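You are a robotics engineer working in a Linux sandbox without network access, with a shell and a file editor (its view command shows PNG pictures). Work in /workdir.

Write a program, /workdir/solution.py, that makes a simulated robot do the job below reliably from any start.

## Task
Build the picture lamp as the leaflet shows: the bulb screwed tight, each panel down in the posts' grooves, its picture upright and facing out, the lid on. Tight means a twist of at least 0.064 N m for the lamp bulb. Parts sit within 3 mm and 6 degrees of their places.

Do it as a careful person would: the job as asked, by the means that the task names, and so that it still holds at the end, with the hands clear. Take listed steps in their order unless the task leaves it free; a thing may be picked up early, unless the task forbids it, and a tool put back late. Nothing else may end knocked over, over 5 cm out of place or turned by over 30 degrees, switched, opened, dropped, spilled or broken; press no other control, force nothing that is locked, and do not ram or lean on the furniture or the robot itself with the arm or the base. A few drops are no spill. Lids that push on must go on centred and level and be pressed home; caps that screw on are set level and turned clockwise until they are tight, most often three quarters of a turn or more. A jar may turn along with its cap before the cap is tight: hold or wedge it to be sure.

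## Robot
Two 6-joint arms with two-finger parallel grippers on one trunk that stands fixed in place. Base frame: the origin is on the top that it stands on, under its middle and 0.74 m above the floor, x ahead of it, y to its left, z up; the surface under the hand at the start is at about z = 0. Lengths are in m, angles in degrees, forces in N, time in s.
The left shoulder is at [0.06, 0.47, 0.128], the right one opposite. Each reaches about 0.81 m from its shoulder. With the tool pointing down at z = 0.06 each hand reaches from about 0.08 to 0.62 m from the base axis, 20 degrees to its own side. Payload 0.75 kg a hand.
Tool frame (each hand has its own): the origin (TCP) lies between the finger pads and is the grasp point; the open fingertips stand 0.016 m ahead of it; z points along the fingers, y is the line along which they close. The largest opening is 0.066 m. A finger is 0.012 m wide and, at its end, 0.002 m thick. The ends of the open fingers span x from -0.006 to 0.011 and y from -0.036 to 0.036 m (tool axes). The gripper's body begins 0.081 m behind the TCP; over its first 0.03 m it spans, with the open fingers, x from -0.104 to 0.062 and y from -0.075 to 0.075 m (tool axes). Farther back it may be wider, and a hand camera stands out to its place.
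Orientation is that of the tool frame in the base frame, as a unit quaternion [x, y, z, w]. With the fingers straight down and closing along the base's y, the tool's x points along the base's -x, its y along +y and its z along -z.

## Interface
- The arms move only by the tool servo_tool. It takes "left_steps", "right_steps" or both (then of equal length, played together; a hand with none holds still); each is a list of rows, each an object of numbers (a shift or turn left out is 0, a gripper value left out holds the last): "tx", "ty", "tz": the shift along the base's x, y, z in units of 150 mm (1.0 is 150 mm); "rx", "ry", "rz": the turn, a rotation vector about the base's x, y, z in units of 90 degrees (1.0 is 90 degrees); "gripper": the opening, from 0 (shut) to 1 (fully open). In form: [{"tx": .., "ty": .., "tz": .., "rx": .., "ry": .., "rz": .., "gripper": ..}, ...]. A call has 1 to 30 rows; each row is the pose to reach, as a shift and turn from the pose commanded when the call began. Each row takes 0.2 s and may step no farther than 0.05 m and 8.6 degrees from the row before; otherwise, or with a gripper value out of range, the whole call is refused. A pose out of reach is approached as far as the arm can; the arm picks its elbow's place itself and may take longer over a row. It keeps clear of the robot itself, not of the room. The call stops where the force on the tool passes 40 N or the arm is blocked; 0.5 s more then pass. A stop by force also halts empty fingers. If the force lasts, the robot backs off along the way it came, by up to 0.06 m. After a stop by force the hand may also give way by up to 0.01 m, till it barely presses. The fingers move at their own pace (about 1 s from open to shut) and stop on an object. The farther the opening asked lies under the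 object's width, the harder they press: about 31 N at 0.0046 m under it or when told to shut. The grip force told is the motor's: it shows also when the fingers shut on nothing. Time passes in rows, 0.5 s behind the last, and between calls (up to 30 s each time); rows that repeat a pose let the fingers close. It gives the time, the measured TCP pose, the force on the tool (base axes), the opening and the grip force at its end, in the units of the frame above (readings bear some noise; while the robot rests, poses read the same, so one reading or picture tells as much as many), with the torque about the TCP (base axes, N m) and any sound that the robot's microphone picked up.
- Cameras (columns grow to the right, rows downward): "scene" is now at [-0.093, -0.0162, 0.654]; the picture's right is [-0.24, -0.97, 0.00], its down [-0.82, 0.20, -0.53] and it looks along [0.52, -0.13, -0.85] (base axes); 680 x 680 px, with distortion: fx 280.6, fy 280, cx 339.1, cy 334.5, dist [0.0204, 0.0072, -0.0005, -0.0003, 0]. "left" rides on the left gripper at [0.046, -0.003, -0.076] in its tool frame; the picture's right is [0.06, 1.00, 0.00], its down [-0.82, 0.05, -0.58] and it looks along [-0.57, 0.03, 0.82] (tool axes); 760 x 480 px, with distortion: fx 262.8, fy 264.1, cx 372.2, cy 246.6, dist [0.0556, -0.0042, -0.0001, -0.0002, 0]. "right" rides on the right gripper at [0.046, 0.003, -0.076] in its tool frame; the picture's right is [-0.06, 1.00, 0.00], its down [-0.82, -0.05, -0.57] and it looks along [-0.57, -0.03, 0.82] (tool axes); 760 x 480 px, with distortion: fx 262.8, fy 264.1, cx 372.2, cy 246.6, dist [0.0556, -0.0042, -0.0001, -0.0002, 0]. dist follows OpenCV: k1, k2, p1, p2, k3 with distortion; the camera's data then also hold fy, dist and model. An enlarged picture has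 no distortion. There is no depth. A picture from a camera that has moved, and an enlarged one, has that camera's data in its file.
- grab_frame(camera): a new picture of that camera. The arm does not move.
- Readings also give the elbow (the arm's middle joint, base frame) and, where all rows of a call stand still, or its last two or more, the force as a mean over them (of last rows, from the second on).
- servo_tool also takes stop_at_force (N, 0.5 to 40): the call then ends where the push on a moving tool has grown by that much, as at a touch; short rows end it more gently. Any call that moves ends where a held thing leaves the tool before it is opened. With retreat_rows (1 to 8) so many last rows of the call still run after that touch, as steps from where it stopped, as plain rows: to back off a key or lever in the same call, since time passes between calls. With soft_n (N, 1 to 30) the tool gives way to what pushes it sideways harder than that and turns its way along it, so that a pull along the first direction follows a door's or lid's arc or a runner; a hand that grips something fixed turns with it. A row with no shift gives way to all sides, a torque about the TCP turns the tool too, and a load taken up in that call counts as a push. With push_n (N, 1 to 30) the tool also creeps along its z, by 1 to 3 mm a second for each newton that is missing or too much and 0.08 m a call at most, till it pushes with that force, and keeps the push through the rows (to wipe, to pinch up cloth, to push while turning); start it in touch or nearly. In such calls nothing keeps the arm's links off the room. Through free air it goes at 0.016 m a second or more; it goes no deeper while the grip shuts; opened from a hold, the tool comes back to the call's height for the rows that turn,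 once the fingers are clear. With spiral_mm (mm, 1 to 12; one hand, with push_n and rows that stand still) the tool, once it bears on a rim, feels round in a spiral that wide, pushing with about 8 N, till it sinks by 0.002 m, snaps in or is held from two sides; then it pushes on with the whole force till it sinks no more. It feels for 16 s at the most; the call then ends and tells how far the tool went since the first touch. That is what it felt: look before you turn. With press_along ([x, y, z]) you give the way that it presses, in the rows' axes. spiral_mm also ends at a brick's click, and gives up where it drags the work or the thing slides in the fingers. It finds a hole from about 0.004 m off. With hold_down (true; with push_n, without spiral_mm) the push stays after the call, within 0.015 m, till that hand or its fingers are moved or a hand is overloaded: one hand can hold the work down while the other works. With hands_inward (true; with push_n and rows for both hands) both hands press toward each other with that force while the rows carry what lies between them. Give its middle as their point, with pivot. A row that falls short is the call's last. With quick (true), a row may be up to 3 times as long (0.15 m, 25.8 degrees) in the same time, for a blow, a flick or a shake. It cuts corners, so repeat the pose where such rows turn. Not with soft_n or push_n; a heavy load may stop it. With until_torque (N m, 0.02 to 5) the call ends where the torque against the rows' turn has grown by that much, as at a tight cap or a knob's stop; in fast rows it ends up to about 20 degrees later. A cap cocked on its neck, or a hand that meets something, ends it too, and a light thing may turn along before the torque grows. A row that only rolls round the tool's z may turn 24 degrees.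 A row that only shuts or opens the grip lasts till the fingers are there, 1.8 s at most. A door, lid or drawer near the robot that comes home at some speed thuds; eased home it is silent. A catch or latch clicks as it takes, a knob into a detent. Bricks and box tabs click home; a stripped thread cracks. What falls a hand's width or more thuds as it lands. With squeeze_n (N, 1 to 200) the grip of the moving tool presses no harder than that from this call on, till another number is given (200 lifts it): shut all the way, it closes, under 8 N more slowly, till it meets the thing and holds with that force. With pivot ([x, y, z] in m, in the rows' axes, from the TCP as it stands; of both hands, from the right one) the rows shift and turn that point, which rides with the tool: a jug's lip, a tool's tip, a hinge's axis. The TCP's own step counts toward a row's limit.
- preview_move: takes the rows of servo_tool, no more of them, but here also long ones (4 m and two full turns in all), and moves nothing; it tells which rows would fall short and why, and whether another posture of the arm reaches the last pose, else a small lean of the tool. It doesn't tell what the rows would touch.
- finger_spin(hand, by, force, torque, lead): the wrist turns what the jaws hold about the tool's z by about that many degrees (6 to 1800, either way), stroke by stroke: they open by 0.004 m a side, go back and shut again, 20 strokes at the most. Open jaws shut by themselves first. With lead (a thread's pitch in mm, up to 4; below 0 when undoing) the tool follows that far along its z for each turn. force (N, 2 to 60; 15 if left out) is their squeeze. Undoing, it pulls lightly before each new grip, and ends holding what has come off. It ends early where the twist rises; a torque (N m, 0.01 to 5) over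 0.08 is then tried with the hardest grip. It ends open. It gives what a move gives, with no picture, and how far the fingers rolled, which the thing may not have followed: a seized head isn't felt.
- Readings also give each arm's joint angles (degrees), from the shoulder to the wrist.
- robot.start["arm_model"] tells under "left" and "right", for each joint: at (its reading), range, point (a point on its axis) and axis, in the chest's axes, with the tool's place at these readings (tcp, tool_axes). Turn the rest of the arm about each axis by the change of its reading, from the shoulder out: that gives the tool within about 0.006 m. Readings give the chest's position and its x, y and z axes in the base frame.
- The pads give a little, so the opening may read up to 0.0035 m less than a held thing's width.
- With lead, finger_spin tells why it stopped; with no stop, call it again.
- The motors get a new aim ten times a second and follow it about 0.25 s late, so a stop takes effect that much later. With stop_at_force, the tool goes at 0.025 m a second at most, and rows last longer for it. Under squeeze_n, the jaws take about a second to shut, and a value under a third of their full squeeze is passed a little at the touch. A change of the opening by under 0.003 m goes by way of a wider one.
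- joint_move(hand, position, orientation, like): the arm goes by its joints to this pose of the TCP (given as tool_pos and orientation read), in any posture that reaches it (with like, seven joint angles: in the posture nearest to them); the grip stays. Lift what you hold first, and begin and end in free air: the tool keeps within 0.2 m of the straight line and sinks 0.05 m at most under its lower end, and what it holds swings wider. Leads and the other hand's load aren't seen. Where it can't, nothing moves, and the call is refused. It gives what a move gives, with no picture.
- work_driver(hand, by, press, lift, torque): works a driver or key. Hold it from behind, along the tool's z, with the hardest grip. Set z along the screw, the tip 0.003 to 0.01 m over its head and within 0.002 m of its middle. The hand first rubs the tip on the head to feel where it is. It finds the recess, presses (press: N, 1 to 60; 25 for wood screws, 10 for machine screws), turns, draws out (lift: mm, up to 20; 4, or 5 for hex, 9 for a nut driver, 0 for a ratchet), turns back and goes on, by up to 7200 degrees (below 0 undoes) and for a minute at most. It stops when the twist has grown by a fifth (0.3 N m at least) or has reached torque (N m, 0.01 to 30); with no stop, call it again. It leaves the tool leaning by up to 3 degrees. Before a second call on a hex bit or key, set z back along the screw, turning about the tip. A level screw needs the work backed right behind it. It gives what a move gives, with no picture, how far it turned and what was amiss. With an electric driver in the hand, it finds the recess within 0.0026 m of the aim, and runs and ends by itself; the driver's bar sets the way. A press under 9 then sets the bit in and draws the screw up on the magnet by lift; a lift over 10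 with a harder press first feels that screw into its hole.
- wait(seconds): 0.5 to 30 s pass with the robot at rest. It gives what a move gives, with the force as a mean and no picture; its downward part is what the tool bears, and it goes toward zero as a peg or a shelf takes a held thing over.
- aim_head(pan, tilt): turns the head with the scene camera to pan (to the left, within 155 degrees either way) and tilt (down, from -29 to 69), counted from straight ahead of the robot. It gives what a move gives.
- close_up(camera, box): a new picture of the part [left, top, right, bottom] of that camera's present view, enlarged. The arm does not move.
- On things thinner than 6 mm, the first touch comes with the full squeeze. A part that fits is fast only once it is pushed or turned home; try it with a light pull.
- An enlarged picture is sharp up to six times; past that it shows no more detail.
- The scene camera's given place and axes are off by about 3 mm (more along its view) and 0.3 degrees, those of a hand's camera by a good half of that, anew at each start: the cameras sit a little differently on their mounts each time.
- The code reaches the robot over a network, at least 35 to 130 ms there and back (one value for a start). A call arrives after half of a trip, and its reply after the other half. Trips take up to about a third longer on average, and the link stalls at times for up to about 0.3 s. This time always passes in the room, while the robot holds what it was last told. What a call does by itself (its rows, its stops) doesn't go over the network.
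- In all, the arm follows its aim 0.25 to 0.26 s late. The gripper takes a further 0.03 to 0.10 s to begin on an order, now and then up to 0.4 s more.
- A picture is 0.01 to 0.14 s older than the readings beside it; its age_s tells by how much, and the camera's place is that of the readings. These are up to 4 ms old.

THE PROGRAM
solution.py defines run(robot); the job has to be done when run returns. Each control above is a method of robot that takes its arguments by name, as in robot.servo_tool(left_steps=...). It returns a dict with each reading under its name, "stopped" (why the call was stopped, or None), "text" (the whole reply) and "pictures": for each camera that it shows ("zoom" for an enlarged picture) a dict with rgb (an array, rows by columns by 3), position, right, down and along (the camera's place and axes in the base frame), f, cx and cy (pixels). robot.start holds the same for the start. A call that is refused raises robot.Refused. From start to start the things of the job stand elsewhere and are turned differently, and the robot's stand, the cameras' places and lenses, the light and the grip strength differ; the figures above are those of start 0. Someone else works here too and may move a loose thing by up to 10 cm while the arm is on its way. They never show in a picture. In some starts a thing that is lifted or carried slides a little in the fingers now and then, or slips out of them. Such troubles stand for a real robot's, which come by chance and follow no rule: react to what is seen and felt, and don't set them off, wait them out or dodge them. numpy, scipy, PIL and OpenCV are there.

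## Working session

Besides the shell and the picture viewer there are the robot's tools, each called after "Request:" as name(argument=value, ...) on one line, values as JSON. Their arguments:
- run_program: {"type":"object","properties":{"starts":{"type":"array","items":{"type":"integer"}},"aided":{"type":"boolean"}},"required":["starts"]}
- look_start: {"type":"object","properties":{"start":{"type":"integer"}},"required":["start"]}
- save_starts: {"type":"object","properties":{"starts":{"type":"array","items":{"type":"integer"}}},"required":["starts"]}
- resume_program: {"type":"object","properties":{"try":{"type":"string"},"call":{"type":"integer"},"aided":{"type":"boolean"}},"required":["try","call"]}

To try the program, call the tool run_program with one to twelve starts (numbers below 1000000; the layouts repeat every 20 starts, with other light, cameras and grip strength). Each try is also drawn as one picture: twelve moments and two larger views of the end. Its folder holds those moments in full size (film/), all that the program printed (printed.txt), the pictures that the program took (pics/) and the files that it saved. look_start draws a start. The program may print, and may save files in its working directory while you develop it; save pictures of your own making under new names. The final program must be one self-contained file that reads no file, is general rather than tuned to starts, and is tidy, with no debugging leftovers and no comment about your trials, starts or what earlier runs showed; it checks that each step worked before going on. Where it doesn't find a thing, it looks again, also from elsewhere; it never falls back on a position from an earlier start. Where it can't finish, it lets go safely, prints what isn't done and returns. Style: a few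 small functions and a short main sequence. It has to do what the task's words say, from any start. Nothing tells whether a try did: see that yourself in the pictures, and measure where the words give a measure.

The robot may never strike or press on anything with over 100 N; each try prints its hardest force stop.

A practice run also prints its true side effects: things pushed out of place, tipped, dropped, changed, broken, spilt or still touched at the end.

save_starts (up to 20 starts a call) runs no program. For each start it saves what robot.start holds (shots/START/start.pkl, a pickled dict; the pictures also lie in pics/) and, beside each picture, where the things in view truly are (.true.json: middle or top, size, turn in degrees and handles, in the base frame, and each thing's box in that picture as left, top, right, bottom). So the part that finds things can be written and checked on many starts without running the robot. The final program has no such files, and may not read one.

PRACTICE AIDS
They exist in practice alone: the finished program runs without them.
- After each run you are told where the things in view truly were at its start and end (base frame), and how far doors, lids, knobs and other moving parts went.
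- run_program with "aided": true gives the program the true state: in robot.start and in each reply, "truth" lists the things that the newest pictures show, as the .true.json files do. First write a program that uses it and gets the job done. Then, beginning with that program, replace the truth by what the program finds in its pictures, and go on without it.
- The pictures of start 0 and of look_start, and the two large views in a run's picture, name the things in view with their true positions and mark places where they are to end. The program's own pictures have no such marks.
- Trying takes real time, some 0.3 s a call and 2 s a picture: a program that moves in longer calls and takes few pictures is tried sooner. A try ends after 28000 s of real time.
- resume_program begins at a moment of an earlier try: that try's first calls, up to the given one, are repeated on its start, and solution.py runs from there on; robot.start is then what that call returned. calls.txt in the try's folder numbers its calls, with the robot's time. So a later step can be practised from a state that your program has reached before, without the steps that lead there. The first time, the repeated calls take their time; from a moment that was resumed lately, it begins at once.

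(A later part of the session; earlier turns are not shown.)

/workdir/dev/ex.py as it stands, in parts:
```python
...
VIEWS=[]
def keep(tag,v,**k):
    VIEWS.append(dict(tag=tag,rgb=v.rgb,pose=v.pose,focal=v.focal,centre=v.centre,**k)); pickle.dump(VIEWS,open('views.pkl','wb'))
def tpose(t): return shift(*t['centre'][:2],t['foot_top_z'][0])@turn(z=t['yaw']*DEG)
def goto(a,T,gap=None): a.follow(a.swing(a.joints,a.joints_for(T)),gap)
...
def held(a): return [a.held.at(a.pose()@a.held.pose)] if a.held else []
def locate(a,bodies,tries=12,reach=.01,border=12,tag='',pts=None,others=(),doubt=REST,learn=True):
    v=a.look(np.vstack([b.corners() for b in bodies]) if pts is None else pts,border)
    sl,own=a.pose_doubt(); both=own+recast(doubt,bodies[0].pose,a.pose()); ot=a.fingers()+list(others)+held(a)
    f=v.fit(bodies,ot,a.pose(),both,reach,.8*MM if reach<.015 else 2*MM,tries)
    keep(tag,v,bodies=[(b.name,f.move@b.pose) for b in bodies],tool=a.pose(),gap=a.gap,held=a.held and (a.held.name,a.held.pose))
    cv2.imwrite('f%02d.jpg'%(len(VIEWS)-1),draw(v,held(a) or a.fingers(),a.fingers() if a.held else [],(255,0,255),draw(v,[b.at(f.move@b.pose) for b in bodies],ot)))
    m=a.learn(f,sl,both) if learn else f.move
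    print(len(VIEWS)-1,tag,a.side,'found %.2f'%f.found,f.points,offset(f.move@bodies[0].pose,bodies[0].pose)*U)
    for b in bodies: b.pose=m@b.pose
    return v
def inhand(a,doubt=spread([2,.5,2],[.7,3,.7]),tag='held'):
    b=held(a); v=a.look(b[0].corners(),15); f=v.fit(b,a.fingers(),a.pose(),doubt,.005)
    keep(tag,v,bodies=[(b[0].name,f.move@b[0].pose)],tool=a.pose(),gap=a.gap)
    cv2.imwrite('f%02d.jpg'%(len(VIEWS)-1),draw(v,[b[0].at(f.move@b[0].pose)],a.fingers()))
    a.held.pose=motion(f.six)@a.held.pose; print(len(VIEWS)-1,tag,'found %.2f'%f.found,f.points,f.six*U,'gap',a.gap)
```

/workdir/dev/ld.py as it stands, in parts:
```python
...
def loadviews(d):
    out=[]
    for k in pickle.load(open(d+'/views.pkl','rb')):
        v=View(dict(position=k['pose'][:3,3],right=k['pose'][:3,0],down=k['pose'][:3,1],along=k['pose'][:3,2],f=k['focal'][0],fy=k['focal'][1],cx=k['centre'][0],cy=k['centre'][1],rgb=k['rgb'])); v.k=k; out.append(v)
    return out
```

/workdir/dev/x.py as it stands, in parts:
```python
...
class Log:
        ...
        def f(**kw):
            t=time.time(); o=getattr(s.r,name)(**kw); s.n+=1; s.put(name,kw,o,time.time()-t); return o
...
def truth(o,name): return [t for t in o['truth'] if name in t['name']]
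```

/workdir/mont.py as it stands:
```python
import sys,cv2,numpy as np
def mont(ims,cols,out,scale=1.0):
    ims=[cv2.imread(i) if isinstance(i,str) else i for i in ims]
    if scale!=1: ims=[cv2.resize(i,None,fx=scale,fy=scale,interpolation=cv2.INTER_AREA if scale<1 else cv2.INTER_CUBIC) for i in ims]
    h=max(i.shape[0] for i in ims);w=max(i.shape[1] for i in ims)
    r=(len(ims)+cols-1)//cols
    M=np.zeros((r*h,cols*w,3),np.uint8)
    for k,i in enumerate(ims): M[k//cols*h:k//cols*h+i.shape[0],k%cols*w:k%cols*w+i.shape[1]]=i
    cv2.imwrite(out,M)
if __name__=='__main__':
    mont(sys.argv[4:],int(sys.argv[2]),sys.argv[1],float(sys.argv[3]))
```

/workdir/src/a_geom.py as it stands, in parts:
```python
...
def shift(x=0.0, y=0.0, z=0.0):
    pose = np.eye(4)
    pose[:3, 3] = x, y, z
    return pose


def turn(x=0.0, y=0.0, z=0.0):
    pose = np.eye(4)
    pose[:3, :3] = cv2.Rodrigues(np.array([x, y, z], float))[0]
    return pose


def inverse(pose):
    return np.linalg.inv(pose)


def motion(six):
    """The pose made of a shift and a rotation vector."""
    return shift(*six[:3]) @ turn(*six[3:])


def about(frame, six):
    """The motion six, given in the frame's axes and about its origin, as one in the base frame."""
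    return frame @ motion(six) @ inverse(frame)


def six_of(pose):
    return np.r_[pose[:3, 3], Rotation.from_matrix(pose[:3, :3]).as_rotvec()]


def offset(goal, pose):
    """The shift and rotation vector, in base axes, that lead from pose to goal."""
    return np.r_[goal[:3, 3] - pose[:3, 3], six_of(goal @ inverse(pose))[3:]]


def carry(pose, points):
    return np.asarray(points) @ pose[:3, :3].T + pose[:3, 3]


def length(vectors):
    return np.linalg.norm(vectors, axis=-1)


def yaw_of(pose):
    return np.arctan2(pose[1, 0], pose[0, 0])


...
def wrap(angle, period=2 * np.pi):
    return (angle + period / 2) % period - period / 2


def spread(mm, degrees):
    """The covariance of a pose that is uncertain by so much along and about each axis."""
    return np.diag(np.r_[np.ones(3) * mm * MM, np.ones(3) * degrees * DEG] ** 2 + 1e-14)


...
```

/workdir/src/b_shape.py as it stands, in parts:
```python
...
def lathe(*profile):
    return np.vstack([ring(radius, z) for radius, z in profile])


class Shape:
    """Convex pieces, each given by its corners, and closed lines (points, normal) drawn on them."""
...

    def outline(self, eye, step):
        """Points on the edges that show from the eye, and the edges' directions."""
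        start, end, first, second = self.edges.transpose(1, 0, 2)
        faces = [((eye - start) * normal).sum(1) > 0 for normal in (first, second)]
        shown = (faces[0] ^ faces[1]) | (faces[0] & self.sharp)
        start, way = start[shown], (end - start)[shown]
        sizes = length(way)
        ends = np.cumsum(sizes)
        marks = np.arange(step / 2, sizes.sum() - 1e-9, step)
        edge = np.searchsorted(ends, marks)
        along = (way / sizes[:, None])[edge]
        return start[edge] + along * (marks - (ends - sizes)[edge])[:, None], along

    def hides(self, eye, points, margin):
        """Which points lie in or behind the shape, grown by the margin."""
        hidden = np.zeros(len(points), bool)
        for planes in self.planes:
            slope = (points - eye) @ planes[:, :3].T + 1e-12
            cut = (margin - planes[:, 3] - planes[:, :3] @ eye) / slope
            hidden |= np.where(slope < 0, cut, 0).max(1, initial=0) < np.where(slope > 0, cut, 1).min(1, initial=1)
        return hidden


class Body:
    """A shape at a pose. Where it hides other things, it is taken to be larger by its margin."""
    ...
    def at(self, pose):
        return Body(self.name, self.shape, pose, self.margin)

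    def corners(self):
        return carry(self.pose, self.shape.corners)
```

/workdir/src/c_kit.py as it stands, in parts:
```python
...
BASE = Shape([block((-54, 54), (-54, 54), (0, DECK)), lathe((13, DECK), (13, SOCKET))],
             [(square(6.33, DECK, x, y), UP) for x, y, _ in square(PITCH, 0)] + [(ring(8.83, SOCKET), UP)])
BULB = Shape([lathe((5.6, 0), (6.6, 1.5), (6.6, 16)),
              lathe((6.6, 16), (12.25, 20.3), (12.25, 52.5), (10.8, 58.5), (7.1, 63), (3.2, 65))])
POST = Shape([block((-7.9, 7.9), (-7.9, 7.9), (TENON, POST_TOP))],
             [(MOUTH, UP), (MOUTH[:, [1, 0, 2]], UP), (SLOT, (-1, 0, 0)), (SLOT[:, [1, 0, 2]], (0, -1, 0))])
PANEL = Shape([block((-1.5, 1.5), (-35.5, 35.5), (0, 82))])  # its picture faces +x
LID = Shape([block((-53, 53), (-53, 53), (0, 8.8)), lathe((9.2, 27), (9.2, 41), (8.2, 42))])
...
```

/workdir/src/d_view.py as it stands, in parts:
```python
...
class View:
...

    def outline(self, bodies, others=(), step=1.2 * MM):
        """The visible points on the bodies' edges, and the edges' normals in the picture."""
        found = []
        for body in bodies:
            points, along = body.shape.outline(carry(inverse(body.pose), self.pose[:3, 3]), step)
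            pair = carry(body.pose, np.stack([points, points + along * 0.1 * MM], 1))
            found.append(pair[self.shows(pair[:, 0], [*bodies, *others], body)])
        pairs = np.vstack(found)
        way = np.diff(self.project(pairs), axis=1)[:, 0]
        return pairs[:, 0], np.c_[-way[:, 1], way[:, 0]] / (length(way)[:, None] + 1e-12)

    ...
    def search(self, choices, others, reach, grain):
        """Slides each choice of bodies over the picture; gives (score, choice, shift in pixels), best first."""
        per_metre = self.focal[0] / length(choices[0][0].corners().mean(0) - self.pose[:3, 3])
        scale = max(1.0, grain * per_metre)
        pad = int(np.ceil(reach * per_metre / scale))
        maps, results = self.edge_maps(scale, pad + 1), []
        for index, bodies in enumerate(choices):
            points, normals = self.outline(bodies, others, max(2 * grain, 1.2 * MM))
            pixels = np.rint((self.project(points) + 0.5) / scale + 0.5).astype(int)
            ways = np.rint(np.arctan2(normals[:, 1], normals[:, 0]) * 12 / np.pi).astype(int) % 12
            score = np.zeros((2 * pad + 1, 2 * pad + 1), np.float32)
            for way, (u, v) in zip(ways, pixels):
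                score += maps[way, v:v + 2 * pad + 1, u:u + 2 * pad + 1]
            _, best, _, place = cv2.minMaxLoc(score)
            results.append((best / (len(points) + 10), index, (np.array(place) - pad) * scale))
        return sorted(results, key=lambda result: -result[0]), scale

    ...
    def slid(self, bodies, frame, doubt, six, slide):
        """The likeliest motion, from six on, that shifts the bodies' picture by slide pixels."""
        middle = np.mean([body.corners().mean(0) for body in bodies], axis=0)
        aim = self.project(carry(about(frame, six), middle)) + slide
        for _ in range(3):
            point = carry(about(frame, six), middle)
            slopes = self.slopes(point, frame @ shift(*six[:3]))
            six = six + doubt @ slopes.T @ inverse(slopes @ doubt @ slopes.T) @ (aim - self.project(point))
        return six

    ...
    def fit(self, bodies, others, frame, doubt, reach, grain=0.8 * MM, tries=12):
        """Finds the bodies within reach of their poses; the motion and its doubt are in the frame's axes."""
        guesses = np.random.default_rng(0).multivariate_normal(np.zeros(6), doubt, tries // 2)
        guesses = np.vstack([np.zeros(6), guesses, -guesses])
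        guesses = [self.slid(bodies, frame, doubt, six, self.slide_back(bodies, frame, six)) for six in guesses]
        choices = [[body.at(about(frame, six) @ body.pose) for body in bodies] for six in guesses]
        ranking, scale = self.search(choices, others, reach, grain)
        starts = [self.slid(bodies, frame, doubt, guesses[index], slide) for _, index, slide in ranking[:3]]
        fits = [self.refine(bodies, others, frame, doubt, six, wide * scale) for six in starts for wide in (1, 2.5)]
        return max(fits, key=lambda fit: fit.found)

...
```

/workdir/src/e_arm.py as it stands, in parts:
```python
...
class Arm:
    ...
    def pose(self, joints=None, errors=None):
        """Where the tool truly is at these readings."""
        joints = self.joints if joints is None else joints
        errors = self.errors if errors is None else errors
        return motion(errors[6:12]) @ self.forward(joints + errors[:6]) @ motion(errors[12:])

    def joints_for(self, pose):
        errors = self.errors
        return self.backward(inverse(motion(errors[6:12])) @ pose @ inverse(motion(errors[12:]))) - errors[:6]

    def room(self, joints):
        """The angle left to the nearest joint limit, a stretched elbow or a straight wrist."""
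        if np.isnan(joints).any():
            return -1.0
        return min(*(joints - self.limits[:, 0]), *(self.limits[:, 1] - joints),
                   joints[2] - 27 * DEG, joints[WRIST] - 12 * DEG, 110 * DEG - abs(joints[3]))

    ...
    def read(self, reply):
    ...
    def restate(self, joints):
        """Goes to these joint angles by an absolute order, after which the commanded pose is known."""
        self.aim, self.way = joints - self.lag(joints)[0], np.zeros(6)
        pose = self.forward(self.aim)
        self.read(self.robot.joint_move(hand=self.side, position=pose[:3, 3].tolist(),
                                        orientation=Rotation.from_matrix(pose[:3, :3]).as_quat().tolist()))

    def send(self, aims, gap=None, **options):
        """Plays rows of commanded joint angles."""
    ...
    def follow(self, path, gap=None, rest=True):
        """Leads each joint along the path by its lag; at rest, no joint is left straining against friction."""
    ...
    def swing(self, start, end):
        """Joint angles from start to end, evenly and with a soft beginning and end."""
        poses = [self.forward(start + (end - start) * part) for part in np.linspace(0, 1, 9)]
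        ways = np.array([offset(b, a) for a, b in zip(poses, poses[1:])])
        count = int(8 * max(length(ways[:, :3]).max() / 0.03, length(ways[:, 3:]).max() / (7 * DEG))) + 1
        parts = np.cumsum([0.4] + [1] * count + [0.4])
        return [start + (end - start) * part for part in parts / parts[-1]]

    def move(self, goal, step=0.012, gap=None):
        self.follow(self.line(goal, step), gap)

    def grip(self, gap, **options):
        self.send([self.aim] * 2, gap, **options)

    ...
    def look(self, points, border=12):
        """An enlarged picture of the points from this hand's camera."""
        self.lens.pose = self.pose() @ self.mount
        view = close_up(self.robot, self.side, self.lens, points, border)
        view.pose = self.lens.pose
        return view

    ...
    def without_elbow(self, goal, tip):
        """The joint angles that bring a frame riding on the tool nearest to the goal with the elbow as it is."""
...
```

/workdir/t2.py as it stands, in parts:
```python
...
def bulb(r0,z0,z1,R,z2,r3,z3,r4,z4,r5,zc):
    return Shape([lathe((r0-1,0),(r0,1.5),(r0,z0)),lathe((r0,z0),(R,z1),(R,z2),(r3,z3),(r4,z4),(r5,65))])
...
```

```bash
cd /workdir && grep -v '^left_\|^right_\|^chest\|^head' runs/009_start0/printed.txt | cut -c1-220 | head -60; python3 mont.py v/a.png 4 0.5 runs/009_start0/f*.jpg
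```

```text
0  right found 0.87 819 [ 8.3222 -6.1024  3.4818 -1.2434 -1.3604  2.9795]
1  right found 0.88 703 [ 0.4959 -0.3441 -0.1017 -0.1143  0.278  -0.0391]
2 pick base right found 0.86 636 [-0.2779  0.9086  0.2079  0.0915  0.018   0.0069]
miss [-1.0192 -0.0363  0.2882  0.06   -0.0894  0.0892]
gap 0.0258 31.0 [-1.1936  0.3332  0.2803 -0.0999 -0.1011  0.0901]
3 held found 0.79 439 [ 0.6194 -0.4158 -0.5188  0.1046  0.0251 -0.0409] gap 0.0258
set [-0.2798 -0.0572  0.8768 -0.1592  0.1358  0.2047]
4 base set right found 0.89 662 [ 1.1031 -1.0112  1.1793 -0.0995  0.1715 -0.5524]
moved [('lamp base', [0.145, -0.002, 0.022], [0.0, 0.044], 179.0), ('lamp lid', [0.367, -0.341, 0.021], [0.0, 0.042], -120.0), ('lamp bulb', [0.333, -0.193, 0.033], [0.0, 0.065], -163.0)]
5 pick bulb right found 0.91 125 [ 0.6154  0.7359  0.8813 -0.2688  0.1302 -0.0036]
miss [-0.1443 -0.1219  0.7544 -0.1837  0.1132  0.0016]
gap 0.0229 30.9 [-0.2449 -0.7066  0.6322  0.0037 -0.0198  0.0049]
6 held found 0.74 52 [ 0.1311 -0.2919 -0.2959  0.0722 -1.3944 -0.    ] gap 0.0229
8 over right found 0.88 561 [ 0.1636 -0.4345  0.4538  0.0833  0.029  -0.0702]
9 near right found 0.89 415 [-0.8354  0.7329 -0.0114  0.088   0.0595  0.0621]
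10 held found 0.41 66 [ 1.2589  0.026  -0.3549 -0.2402  4.4011  0.    ] gap 0.0229
  line [-1.2514  5.095  -0.182   4.3458  1.4443  0.1656] dq [-0.8731  0.      0.      2.274  -1.1061 -1.563 ]
  line [-0.443  -0.9412  0.005   2.6899 -0.5972  0.0362] dq [ 0.0783  0.      0.     -0.0979  0.2271  0.0699]
  line [-0.4436 -0.8412  0.0031  2.6898 -0.5972  0.0366] dq [ 0.0806  0.      0.     -0.0976  0.2043  0.0712]
  line [-0.3398 -0.725   0.0006  2.7018 -0.5995  0.0365] dq [ 0.0711  0.      0.     -0.0974  0.1735  0.0609]
  line [-0.2355 -0.7088 -0.      2.7137 -0.602   0.0362] dq [ 0.0594  0.      0.     -0.0975  0.1655  0.0493]
  line [-0.3066 -0.2512 -0.0009  2.7787 -0.5078  0.0357] dq [ 0.0244  0.      0.      0.0116  0.0659 -0.0127]
  line [ 0.8009 -0.1984 -0.0053  2.8136 -0.511  -0.1237] dq [-0.1047  0.      0.      0.0117  0.007   0.0162]
  line [ 0.0388 -0.9287  0.0055  2.6585 -0.5504  0.1973] dq [ 0.0014  0.      0.     -0.0522  0.2073 -0.1791]
  dip [ 0.2296  1.6549  3.6397 -2.5409  0.3582  0.3865] [ 0.0354 -0.7052 -0.3812 -0.0528  0.3791  0.0473]
in [ 0.2149  5.0997  3.2192  2.2565 -0.1275  0.0508]
bulb in [('lamp base', [0.145, -0.002, 0.022], [0.0, 0.044], 179.0), ('lamp lid', [0.367, -0.341, 0.021], [0.0, 0.042], -120.0), ('lamp bulb', [0.145, 0.006, 0.077], [0.044, 0.11], -163.0)]
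call 50
clock: 113.9
fingers rolled: 190.0
strokes: 2
stopped: the grip shut on nothing
spun [-1.2096  7.0933  4.3133  2.3659  0.0645 -9.8588]
spun [('lamp base', [0.145, -0.002, 0.022], [0.0, 0.044], 179.0), ('lamp lid', [0.367, -0.341, 0.021], [0.0, 0.042], -120.0), ('lamp bulb', [0.44, -0.167, 0.012], [-0.003, 0.028], -64.0)]
{'stopped': 'the grip shut on nothing', 'clock': 113.9, 'chest position': [-0.0, -0.0, 0.1278], 'chest axes': [[1.0, 0.0, 0.0], [0.0, 1.0, 0.0], [0.0, 0.0, 1.0]], 'head pan, tilt': [-13.6, 57.9], 'fingers rolled': 190.0,
clock: 116.0
fingers rolled: 0.0
strokes: 0
stopped: the jaws are shut, and hold noth
spun [-1.209   7.0926  4.2134  2.3659  0.0644 -9.8592]
spun [('lamp base', [0.145, -0.002, 0.022], [0.0, 0.044], 179.0), ('lamp lid', [0.367, -0.341, 0.021], [0.0, 0.042], -120.0), ('lamp bulb', [0.44, -0.167, 0.012], [-0.003, 0.028], -64.0)]
clock: 118.1
fingers rolled: 0.0
strokes: 0
stopped: the jaws are shut, and hold noth
spun [-1.3098  7.0906  4.1135  2.3656  0.0646 -9.8597]
spun [('lamp base', [0.145, -0.002, 0.022], [0.0, 0.044], 179.0), ('lamp lid', [0.367, -0.341, 0.021], [0.0, 0.042], -120.0), ('lamp bulb', [0.44, -0.167, 0.012], [-0.003, 0.028], -64.0)]
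```

View /workdir/v/a.png

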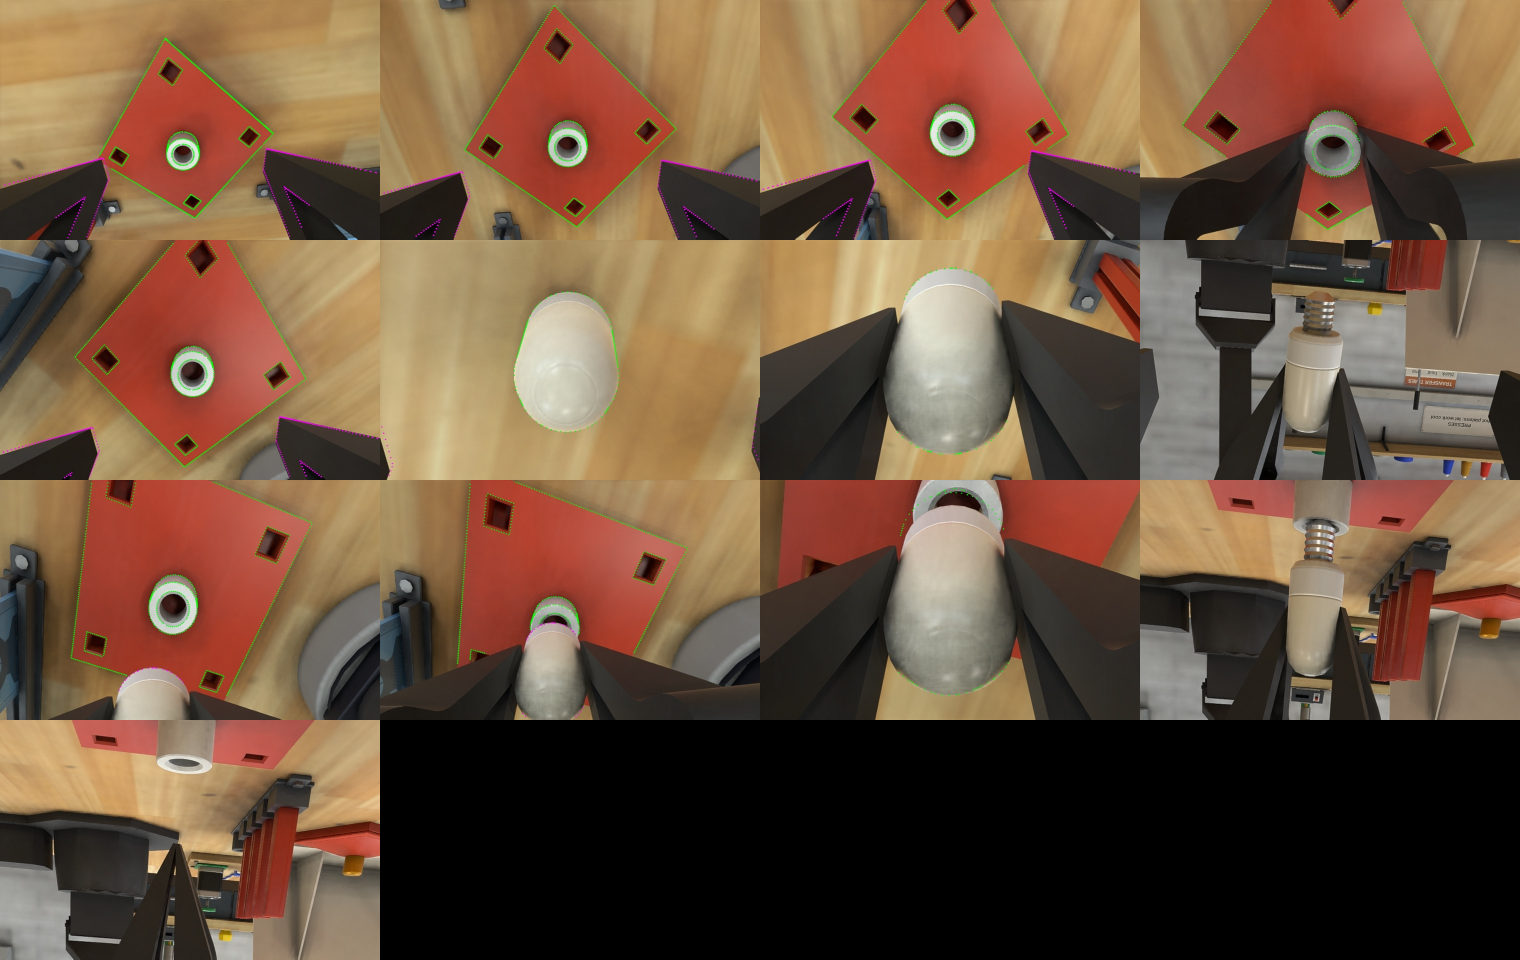

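```bash
cd /workdir && python3 - <<'E'
import cv2,sys
sys.path.insert(0,'dev')
from ld import *
V=loadviews('runs/009_start0')
ims=[cv2.resize(V[i].rgb[::-1,::-1,::-1][:,250:570],None,fx=1.6,fy=1.6,interpolation=cv2.INTER_CUBIC) for i in(7,11,12)]
mont(ims,3,'v/a.png')
print([v.focal for v in (V[7],V[11])])
E
```

```text
[array([1039.6, 1039.6]), array([926.8, 926.8])]
```

View /workdir/v/a.png

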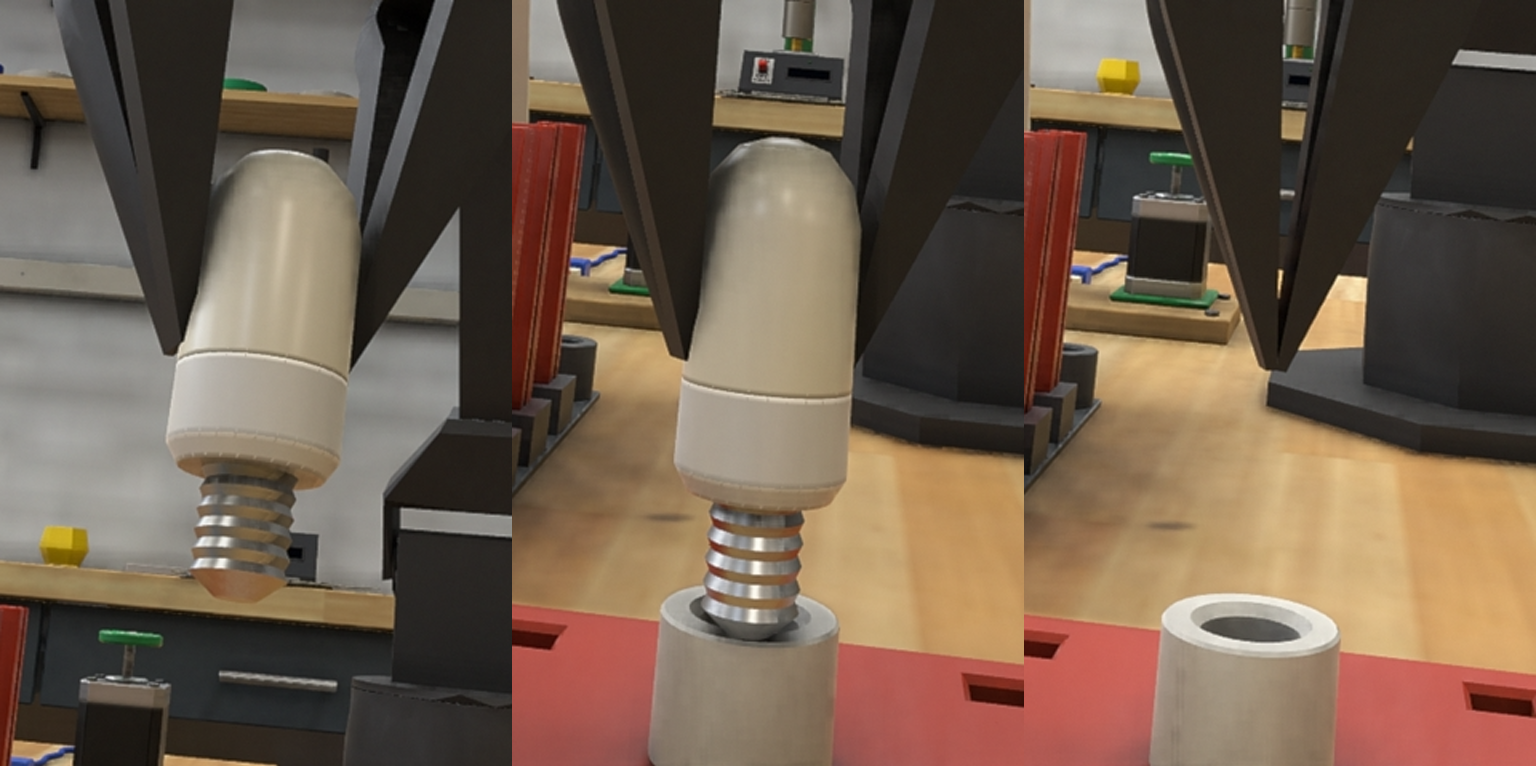

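```bash
cd /workdir && python3 - <<'E'
import re
p='/workdir/src/c_kit.py'; s=open(p).read()
s=s.replace('''BULB = Shape([lathe((5.6, 0), (6.6, 1.5), (6.6, 16)),
              lathe((6.6, 16), (12.25, 20.3), (12.25, 52.5), (10.8, 58.5), (7.1, 63), (3.2, 65))])''','''BULB = Shape([lathe((3.5, 0), (6.6, 3.3), (6.6, 18)),
              lathe((10.3, 18), (12.25, 20.7), (12.25, 52.5), (10.8, 58.5), (7.1, 63), (3.2, 65))])''')
open(p,'w').write(s)
p='/workdir/src/d_view.py'; s=open(p).read()
s=s.replace('''    def outline(self, bodies, others=(), step=1.2 * MM):
        """The visible points on the bodies' edges, and the edges' normals in the picture."""
        found = []
        for body in bodies:
            points, along = body.shape.outline(carry(inverse(body.pose), self.pose[:3, 3]), step)
''','''    def pixel_size(self, body):
        return length(body.middle() - self.pose[:3, 3]) / self.focal[0]

    def outline(self, bodies, others=(), step=4):
        """Visible points on the bodies' edges, about step pixels apart, and the edges' normals in the picture."""
        found = []
        for body in bodies:
            eye = carry(inverse(body.pose), self.pose[:3, 3])
            points, along = body.shape.outline(eye, step / self.focal[0])
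''')
s=s.replace('''        per_metre = self.focal[0] / length(choices[0][0].corners().mean(0) - self.pose[:3, 3])
        scale = max(1.0, grain * per_metre)
        pad = int(np.ceil(reach * per_metre / scale))
''','''        scale = max(1.0, grain / self.pixel_size(choices[0][0]))
        pad = int(np.ceil(reach / self.pixel_size(choices[0][0]) / scale))
''')
s=s.replace('self.outline(bodies, others, max(2 * grain, 1.2 * MM))','self.outline(bodies, others, 2 * scale)')
s=s.replace('''for _, index, slide in ranking[:3]]
''','''for _, index, slide in ranking[:3]]
        starts.append(np.zeros(6))
''')
s=s.replace('return max(fits, key=lambda fit: fit.found)','return max(fits, key=lambda fit: fit.found - 0.003 * fit.six @ inverse(doubt) @ fit.six)')
s=s.replace('np.mean([body.corners().mean(0) for body in bodies], axis=0)','np.mean([body.middle() for body in bodies], axis=0)')
open(p,'w').write(s)
p='/workdir/src/b_shape.py'; s=open(p).read()
a=s.index('    def outline'); b=s.index('    def hides')
s=s[:a]+'''    def outline(self, eye, step):
        """Points on the edges that show from the eye, an angle of step apart, and the edges' directions."""
        start, end, first, second = self.edges.transpose(1, 0, 2)
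        faces = [((eye - start) * normal).sum(1) > 0 for normal in (first, second)]
        shown = (faces[0] ^ faces[1]) | (faces[0] & self.sharp)
        start, way = start[shown], (end - start)[shown]
        sizes = length(np.cross(way, start - eye)) / length(start - eye) / length(start + way - eye)
        marks = np.interp(np.arange(step / 2, sizes.sum() - 1e-9, step), np.cumsum([0, *sizes]), range(len(way) + 1))
        edge = marks.astype(int)
        return start[edge] + way[edge] * (marks - edge)[:, None], (way / length(way)[:, None])[edge]

'''+s[b:]
s=s.replace('''        return carry(self.pose, self.shape.corners)
''','''        return carry(self.pose, self.shape.corners)

    def middle(self):
        return carry(self.pose, (self.shape.corners.min(0) + self.shape.corners.max(0)) / 2)
''')
open(p,'w').write(s)
p='/workdir/dev/ex.py'; s=open(p).read()
s+='''def gripof(z,yaw,tilt=0,x=2.5): return shift(z=z*MM)@turn(z=yaw)@DOWN@turn(y=tilt)@shift(-x*MM)
def above(a,T,z):
    T=shift(z=z-T[2,3])@T; d=T[:2,3]-a.shoulder[:2]; d/=length(d)
    for t in range(0,45,3):
        P=about(shift(*T[:3,3]),np.r_[0,0,0,d[1],-d[0],0]*t*DEG)@T
        if a.room(a.joints_for(P))>5*DEG: return P
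    return T
def pick(a,b,g,gap,others=(),lift=.04,doubt=spread([4,4,1],[.5,.5,2])):
    goto(a,above(a,b.pose@g,.2),.066)
    a.move(shift(z=.06)@b.pose@g,.025); locate(a,[b],tag='pick '+b.name,learn=b.name=='base',others=others,doubt=doubt,border=25)
    a.move(shift(z=.035)@b.pose@g,gap=gap); a.move(b.pose@g,.008); print('miss',six_of(inverse(b.pose@g)@a.pose())*U)
    a.grip(0); a.held=b.at(motion(six_of(inverse(a.pose())@b.pose@g)*[1,0,1,0,1,0])@inverse(g)); print('gap',a.gap,a.reply[a.side+'_finger_force'])
    a.move(shift(z=lift)@a.pose(),.008)
def lineup(a,goal,n=1):
    for k in range(n+1):
        q=a.without_elbow(goal,a.held.pose); now=a.joints.copy(); now[1]=q[1]; e=offset(goal,a.pose(now)@a.held.pose); d=(q-now)
        print('  line',e*U,'dq',d/DEG)
        if k==n or length(e[:2])<.4*MM and abs(e[5])<.3*DEG: break
        q[1]=a.joints[1]; sag,fr=a.lag(q); a.send([q-sag+fr*np.clip(d/(.05*DEG),-1,1)]*3+[q-sag])
    q=a.without_elbow(goal,a.held.pose); s=a.joints.copy(); e=s.copy(); e[1]=q[1]+.5*DEG
    a.follow([s+(e-s)*k/4 for k in(1,2,3,4)]); print('  dip',offset(a.pose()@a.held.pose,goal)*U,(a.joints-e)/DEG)
def hover(a,goal,h):
    q=a.joints_for(goal@inverse(a.held.pose)); q[1]-=h/length(goal[:2,3]-a.shoulder[:2]); return a.pose(q)
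def show(r,tag): print(tag,[(t['name'][:11],t['centre'][:2],t['foot_top_z'],t['yaw']) for t in r.grab_frame(camera='scene')['truth'] if t['centre'][0]<.22 and abs(t['centre'][1])<.12])
def save(r,name,*state):
    for a in state[0].values(): a.robot=None
    pickle.dump(state,open(name+'.pkl','wb')); print('CHECKPOINT',name,r.n)
    for a in state[0].values(): a.robot=r
def load(r,f):
    state=pickle.load(open('/workdir/runs/'+f+'.pkl','rb'))
    for a in state[0].values(): a.robot=r
    return state
np.set_printoptions(precision=2)
'''
open(p,'w').write(s)
E
cat > solution.py <<'E'
import sys; sys.path.insert(0,'/workdir/dev')
from ex import *
def run(robot):
    r=Log(robot); A={h:Arm(r,h) for h in('left','right')}
    for a in A.values(): a.restate(a.joints_for(a.home))
    o=r.grab_frame(camera='scene')
    base=Body('base',BASE,tpose(truth(o,'lamp base')[0])); bulb=Body('bulb',BULB,tpose(truth(o,'lamp bulb')[0])); lid=Body('lid',LID,tpose(truth(o,'lamp lid')[0]))
    posts=[Body('post',POST,tpose(t)) for t in truth(o,'post')]; panels=[Body('panel',PANEL,tpose(t)@turn(z=-QUARTER)@shift(.0014)@turn(y=-2*DEG)) for t in truth(o,'panel')]
    a=A['right']; L=A['left']; B=base.pose[:3,3]
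    for yaw,z in((0,.15),(90,.16)):
        goto(a,shift(B[0],B[1],z)@turn(z=yaw*DEG)@shift(-.02)@DOWN); locate(a,[base],40 if yaw==0 else 12,.04 if yaw==0 else .012,35 if yaw==0 else 12)
    g=gripof(45,wrap(100*DEG-yaw_of(base.pose))); pick(a,base,g,.05,lift=.015)
    spot=shift(.152,0,0); spot=spot@turn(z=np.round(yaw_of(base.pose)/QUARTER)*QUARTER)
    a.move(shift(z=.015)@spot@inverse(a.held.pose)); a.move(shift(z=-.003)@spot@inverse(a.held.pose),.005); base.pose=a.pose()@a.held.pose; a.grip(.066); a.held=None
    base.pose=shift(*base.pose[:2,3])@turn(z=wrap(yaw_of(base.pose),QUARTER))
    a.move(shift(z=.1)@a.pose(),.02); locate(a,[base],tag='base set'); show(r,'moved')
    goto(L,shift(.14,.16,.14)@turn(z=-QUARTER)@DOWN@turn(y=-75*DEG))
    def side(name):
        v=L.look(held(a)[0].corners(),25); keep('side '+name,v,bodies=[(name,held(a)[0].pose)],tool=a.pose(),gap=a.gap); cv2.imwrite('f%02d.jpg'%(len(VIEWS)-1),v.rgb[::-1,::-1,::-1])
    g=gripof(47,wrap(110*DEG-yaw_of(bulb.pose)),x=1); pick(a,bulb,g,.045,lift=.14,doubt=spread([4,4,1],[.3,.3,0])); inhand(a,spread([2,.5,2],[.5,1,0]))
    goal=base.pose@shift(z=.043); goal=goal@turn(z=yaw_of(bulb.pose)-yaw_of(goal))
    goto(a,hover(a,goal,.07)); a.move(hover(a,goal,.007)); locate(a,[base],tag='near'); inhand(a,spread([2,.5,2],[.5,1,0]))
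    lineup(a,goal); a.move(goal@shift(z=-.018)@inverse(a.held.pose),.003); print('in',offset(a.pose()@a.held.pose,goal)*U); side('bulb')
    a.follow([a.joints]); show(r,'bulb in'); save(r,'a',A,base,bulb,lid,posts,panels)
    for k in range(3):
        o=r.finger_spin(hand='right',by=720,force=15,torque=.09,lead=3); a.read(o); print('spun',offset(a.pose()@a.held.pose,goal)*U,o['right_torque'],a.gap); show(r,'spun')
        print({k:v for k,v in o.items() if not k.startswith(('left','right','truth','pict','text','chest','head'))})
        if o['stopped']: break
    side('bulb'); save(r,'b',A,base,bulb,lid,posts,panels)
E
```

```text
(no output)
```

Request:
run_program(starts=[0], aided=true)

```text
start 0: the program ran to its end; ended at 169 s after 43 calls; force stops 0; side effects: none; picture: runs/010_start0/film.png
truly, at the start (base frame, m): lamp base middle [0.173, -0.069, 0.022], turned 137.0 degrees; corner post middle [0.24, -0.182, 0.053], turned 90.0 degrees; corner post middle [0.24, -0.229, 0.053], turned 90.0 degrees; corner post middle [0.24, -0.276, 0.053], turned 0.0 degrees; corner post middle [0.24, -0.323, 0.053], turned -90.0 degrees; white picture panel middle [0.371, 0.06, 0.044], turned -90.0 degrees; yellow picture panel middle [0.241, 0.165, 0.044], turned -90.0 degrees; blue picture panel middle [0.241, 0.06, 0.044], turned -90.0 degrees; green picture panel middle [0.371, 0.165, 0.044], turned -90.0 degrees; lamp lid middle [0.367, -0.341, 0.021], turned -120.0 degrees; lamp bulb middle [0.333, -0.193, 0.033], turned -163.0 degrees; leaflet middle [0.554, -0.013, 0.133], turned -86.0 degrees; wiring chart middle [0.47, -0.496, 0.098], turned 0.0 degrees; sun gear middle [0.32, 0.395, 0.028], turned -90.0 degrees; gearbox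 crank middle [0.41, 0.4, 0.016], turned -20.0 degrees; shaft cap middle [0.24, 0.405, 0.006], turned 0.0 degrees
truly, at the end (base frame, m): lamp base middle [0.116, -0.138, 0.022], turned 138.0 degrees; corner post middle [0.24, -0.182, 0.053], turned 90.0 degrees; corner post middle [0.24, -0.229, 0.053], turned 90.0 degrees; corner post middle [0.24, -0.276, 0.053], turned 0.0 degrees; corner post middle [0.24, -0.323, 0.053], turned -90.0 degrees; white picture panel middle [0.371, 0.06, 0.044], turned -90.0 degrees; yellow picture panel middle [0.241, 0.165, 0.044], turned -90.0 degrees; blue picture panel middle [0.241, 0.06, 0.044], turned -90.0 degrees; green picture panel middle [0.371, 0.165, 0.044], turned -90.0 degrees; lamp lid middle [0.367, -0.341, 0.021], turned -120.0 degrees; lamp bulb middle [0.158, 0.001, 0.033], turned 130.0 degrees; sun gear middle [0.32, 0.395, 0.028], turned -90.0 degrees; planet gear middle [0.232, 0.479, 0.009], turned -68.0 degrees; planet gear middle [0.298, 0.459, 0.009], turned -68.0 degrees; gearbox crank middle [0.41, 0.4, 0.016], turned -20.0 degrees; leaflet middle [0.554, -0.013, 0.133], turned -86.0 degrees
0  right found 0.86 481 [ 8.44 -5.96  3.5  -1.22 -1.39  3.04]
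1  right found 0.88 513 [ 0.3  -0.26 -0.11 -0.05  0.29 -0.12]
2 pick base right found 0.12 491 [ 2.16 -0.12  0.34 -0.1   0.12  0.79]
miss [-0.72 -0.25 -0.19  0.01 -0.05 -0.02]
gap 0.0004 24.2
3 base set right found 0.02 508 [ 0.39 -0.34 -0.29 -0.   -0.01  0.2 ]
moved []
4 pick bulb right found 0.92 182 [ 0.68  0.89  1.59 -0.4   0.08 -0.07]
miss [-0.25 -0.19  0.11 -0.11  0.07  0.02]
gap 0.023 31.2
5 held found 0.57 124 [ 0.63 -0.41  0.46 -0.95 -0.62 -0.  ] gap 0.023
6 near right found 0.04 358 [ 0.83 -0.11  0.14  0.   -0.   -0.18]
7 held found 0.66 127 [-0.03 -0.19  0.18 -0.48 -0.1  -0.  ] gap 0.023
  line [ 1.01  0.77  0.05  0.16 -0.59 -0.18] dq [ 0.18  0.    0.   -0.57 -0.21  0.51]
  line [-0.01  0.47 -0.02  0.23  0.07 -0.29] dq [-0.05  0.    0.    0.12 -0.11  0.22]
  dip [ 0.09 -1.58 -3.92 -0.71  0.04  0.25] [-0.05 -0.08  0.09  0.03 -0.02 -0.02]
in [  0.32  -0.04 -19.39  -0.18  -0.19  -0.06]
bulb in [('lamp bulb', [0.153, -0.001], [0.021, 0.086], -164.0)]
CHECKPOINT a 40
spun [   0.79    5.03    4.89    3.35    0.28 -116.29] [0.2, 0.01, -0.01] 0.0661
spun [('lamp bulb', [0.158, 0.001], [0.0, 0.065], 130.0)]
{'stopped': 'the force on the tool changed by as much as was asked; the commanded pose is now the measured one', 'clock': 169.0, 'fingers rolled': 386.0, 'strokes': 5}
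CHECKPOINT b 43
```

```bash
cd /workdir && python3 - <<'E'
p='/workdir/dev/ex.py'; s=open(p).read()
s=s.replace("    for b in bodies: b.pose=m@b.pose\n","    assert f.found>.35\n    for b in bodies: b.pose=m@b.pose\n")
open(p,'w').write(s)
E
head -14 runs/010_start0/calls.txt | cut -c1-100; head -14 runs/009_start0/calls.txt | cut -c1-100
```

```text
1 3.1 s joint_move
2 4.2 s joint_move
3 4.2 s grab_frame
4 8.6 s servo_tool
5 8.6 s close_up
6 13.4 s servo_tool
7 13.5 s close_up
8 15.8 s servo_tool
9 17.8 s servo_tool
10 17.8 s close_up
11 20.0 s servo_tool
12 22.1 s servo_tool
13 23.7 s servo_tool
14 25.4 s servo_tool
1 3.1 s joint_move
2 4.1 s joint_move
3 4.2 s grab_frame
4 8.6 s servo_tool
5 8.6 s close_up
6 13.6 s servo_tool
7 13.6 s close_up
8 16.0 s servo_tool
9 17.9 s servo_tool
10 18.0 s close_up
11 20.2 s servo_tool
12 22.1 s servo_tool
13 23.5 s servo_tool
14 25.0 s servo_tool
```

Request:
run_program(starts=[20], aided=true)

```text
start 20: the program ran to its end; ended at 263 s after 47 calls; force stops 0; side effects: lp bulb is still touched; picture: runs/011_start20/film.png
truly, at the start (base frame, m): lamp base middle [0.173, -0.069, 0.022], turned 137.0 degrees; corner post middle [0.24, -0.182, 0.053], turned 90.0 degrees; corner post middle [0.24, -0.229, 0.053], turned 90.0 degrees; corner post middle [0.24, -0.276, 0.053], turned 0.0 degrees; corner post middle [0.24, -0.323, 0.053], turned -90.0 degrees; white picture panel middle [0.371, 0.06, 0.044], turned -90.0 degrees; yellow picture panel middle [0.241, 0.165, 0.044], turned -90.0 degrees; blue picture panel middle [0.241, 0.06, 0.044], turned -90.0 degrees; green picture panel middle [0.371, 0.165, 0.044], turned -90.0 degrees; lamp lid middle [0.367, -0.341, 0.021], turned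 -120.0 degrees; lamp bulb middle [0.333, -0.193, 0.033], turned -163.0 degrees; leaflet middle [0.554, -0.013, 0.133], turned -86.0 degrees; wiring chart middle [0.47, -0.496, 0.098], turned 0.0 degrees; sun gear middle [0.32, 0.395, 0.028], turned -90.0 degrees; shaft cap middle [0.24, 0.405, 0.006], turned 0.0 degrees
truly, at the end (base frame, m): lamp base middle [0.152, -0.004, 0.022], turned 173.0 degrees; corner post middle [0.24, -0.182, 0.053], turned 90.0 degrees; corner post middle [0.24, -0.229, 0.053], turned 90.0 degrees; corner post middle [0.24, -0.276, 0.053], turned 0.0 degrees; corner post middle [0.24, -0.323, 0.053], turned -90.0 degrees; white picture panel middle [0.371, 0.06, 0.044], turned -90.0 degrees; yellow picture panel middle [0.241, 0.165, 0.044], turned -90.0 degrees; blue picture panel middle [0.241, 0.06, 0.044], turned -90.0 degrees; green picture panel middle [0.371, 0.165, 0.044], turned -90.0 degrees; lamp lid middle [0.367, -0.341, 0.021], turned -120.0 degrees; lamp bulb middle [0.152, -0.004, 0.062], turned 118.0 degrees; sun gear middle [0.32, 0.395, 0.028], turned -90.0 degrees; planet gear middle [0.232, 0.479, 0.009], turned -68.0 degrees; planet gear middle [0.298, 0.459, 0.009], turned -68.0 degrees; gearbox crank middle [0.41, 0.4, 0.016], turned -20.0 degrees; leaflet middle [0.554, -0.013, 0.133], turned -86.0 degrees
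0  right found 0.86 473 [ 9.85 -6.18  1.57 -1.14 -1.66  2.91]
1  right found 0.87 514 [-1.3   1.39  0.21  0.09  0.61  0.12]
2 pick base right found 0.86 492 [-0.36  0.63  0.24  0.04  0.14 -0.03]
miss [-1.03  0.13 -0.34  0.03 -0.07 -0.01]
gap 0.0253 33.1
3 base set right found 0.89 506 [ 0.14 -0.11  1.13 -0.12  0.34 -0.65]
moved [('lamp base', [0.153, -0.002], [0.0, 0.044], 179.0)]
4 pick bulb right found 0.92 178 [ 0.28  1.1   1.03 -0.27  0.11 -0.01]
miss [ 0.35  0.55 -0.95  0.05  0.06 -0.07]
gap 0.023 32.8
5 held found 0.80 130 [ 0.4  -0.58  1.4  -0.26  0.   -0.  ] gap 0.023
6 near right found 0.87 356 [-0.29  0.96  0.39  0.22  0.14 -0.02]
7 held found 0.68 132 [-0.09  0.16  0.28  0.27  0.21 -0.  ] gap 0.023
  line [ 0.41  2.15 -0.01  0.39  0.55 -0.04] dq [-0.32  0.    0.    0.63 -0.5  -0.44]
  line [-0.2  -0.97 -0.01 -0.49  0.15 -0.18] dq [-0.03  0.    0.    0.05  0.23  0.14]
  dip [ 0.31  0.68 -1.75  0.31 -0.22  0.17] [ 0.03 -0.32  0.05 -0.1  -0.07  0.07]
in [ 0.21  0.6  -6.1   0.7  -0.07 -0.02]
bulb in [('lamp base', [0.153, -0.002], [0.0, 0.044], 179.0), ('lamp bulb', [0.153, -0.002], [0.036, 0.101], -164.0)]
CHECKPOINT a 40
spun [  0.03   1.35 -29.78   1.36  -2.21 155.15] [0.12, -0.06, -0.01] 0.0657
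spun [('lamp base', [0.155, -0.001], [0.0, 0.044], 177.0), ('lamp bulb', [0.155, -0.001], [0.034, 0.099], -121.0)]
{'stopped': None, 'clock': 147.2, 'fingers rolled': 319.0, 'strokes': 4}
spun [  0.79  -0.94 -28.94   1.42  -2.74 171.79] [-0.21, 0.08, -0.02] 0.0378
spun [('lamp base', [0.156, -0.004], [0.0, 0.044], 175.0), ('lamp bulb', [0.156, -0.004], [0.032, 0.097], 20.0)]
{'stopped': None, 'clock': 210.1, 'fingers rolled': 222.0, 'strokes': 6}
spun [ -3.06  -1.44 -30.1    2.14  -2.06 150.91] [0.0, -0.06, 0.08] 0.0238
spun [('lamp base', [0.152, -0.004], [0.0, 0.044], 173.0), ('lamp bulb', [0.152, -0.004], [0.03, 0.095], 118.0)]
{'stopped': 'the arm has no room for the strokes', 'clock': 263.1, 'fingers rolled': 263.0, 'strokes': 5}
CHECKPOINT b 47
```

```bash
cd /workdir && cat > solution.py <<'E'
import sys; sys.path.insert(0,'/workdir/dev')
from ex import *
def run(robot):
    r=Log(robot); A,base,bulb,lid,posts,panels=load(r,'011_start20/a'); a=A['right']; L=A['left']
    goto(L,L.home)
    bulb.pose=base.pose@shift(z=.036); a.held=None; a.grip(.036)
    print(a.joints/DEG); show(r,'let go')
    z=.036+.048
    for k in range(8):
        T=base.pose@shift(z=z)@turn(z=265*DEG)@DOWN; q=a.joints_for(T); q[5]=-170*DEG
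        a.follow(a.swing(a.joints,q)); miss=offset(a.pose(),T)[:3]*1e3
        a.grip(0,squeeze_n=9); q=a.joints.copy(); sag,fr=a.lag(q); aim=q-sag; aim[1]+=fr[1]+.6*DEG
        try: a.send([aim]*2+[aim+np.eye(6)[5]*8*DEG*i for i in range(1,25)]+[aim+np.eye(6)[5]*8*DEG*24])
        except Trouble as e: print(e)
        print(k,'miss',miss,'lag',(a.aim-a.joints)/DEG,'moved',offset(a.pose(),a.pose(q))[:3]*1e3,a.reply['right_torque'],a.reply['right_force'],a.gap,a.reply['right_finger_force'],a.reply.get('sound'))
        tight=(a.aim-a.joints)[5]>.8*DEG
        a.send([a.joints-sag]); a.grip(.036); show(r,'');z=max(z-.0015,.075)
    a.grip(.05,squeeze_n=200); a.move(shift(z=.08)@a.pose()); locate(a,[base],doubt=spread([4,4,.3],[.1,.1,10]),tries=40,others=[bulb]); print(a.reply['text'][-300:])
    save(r,'b',A,base,bulb,lid,posts,panels)
E
```

```text
(no output)
```

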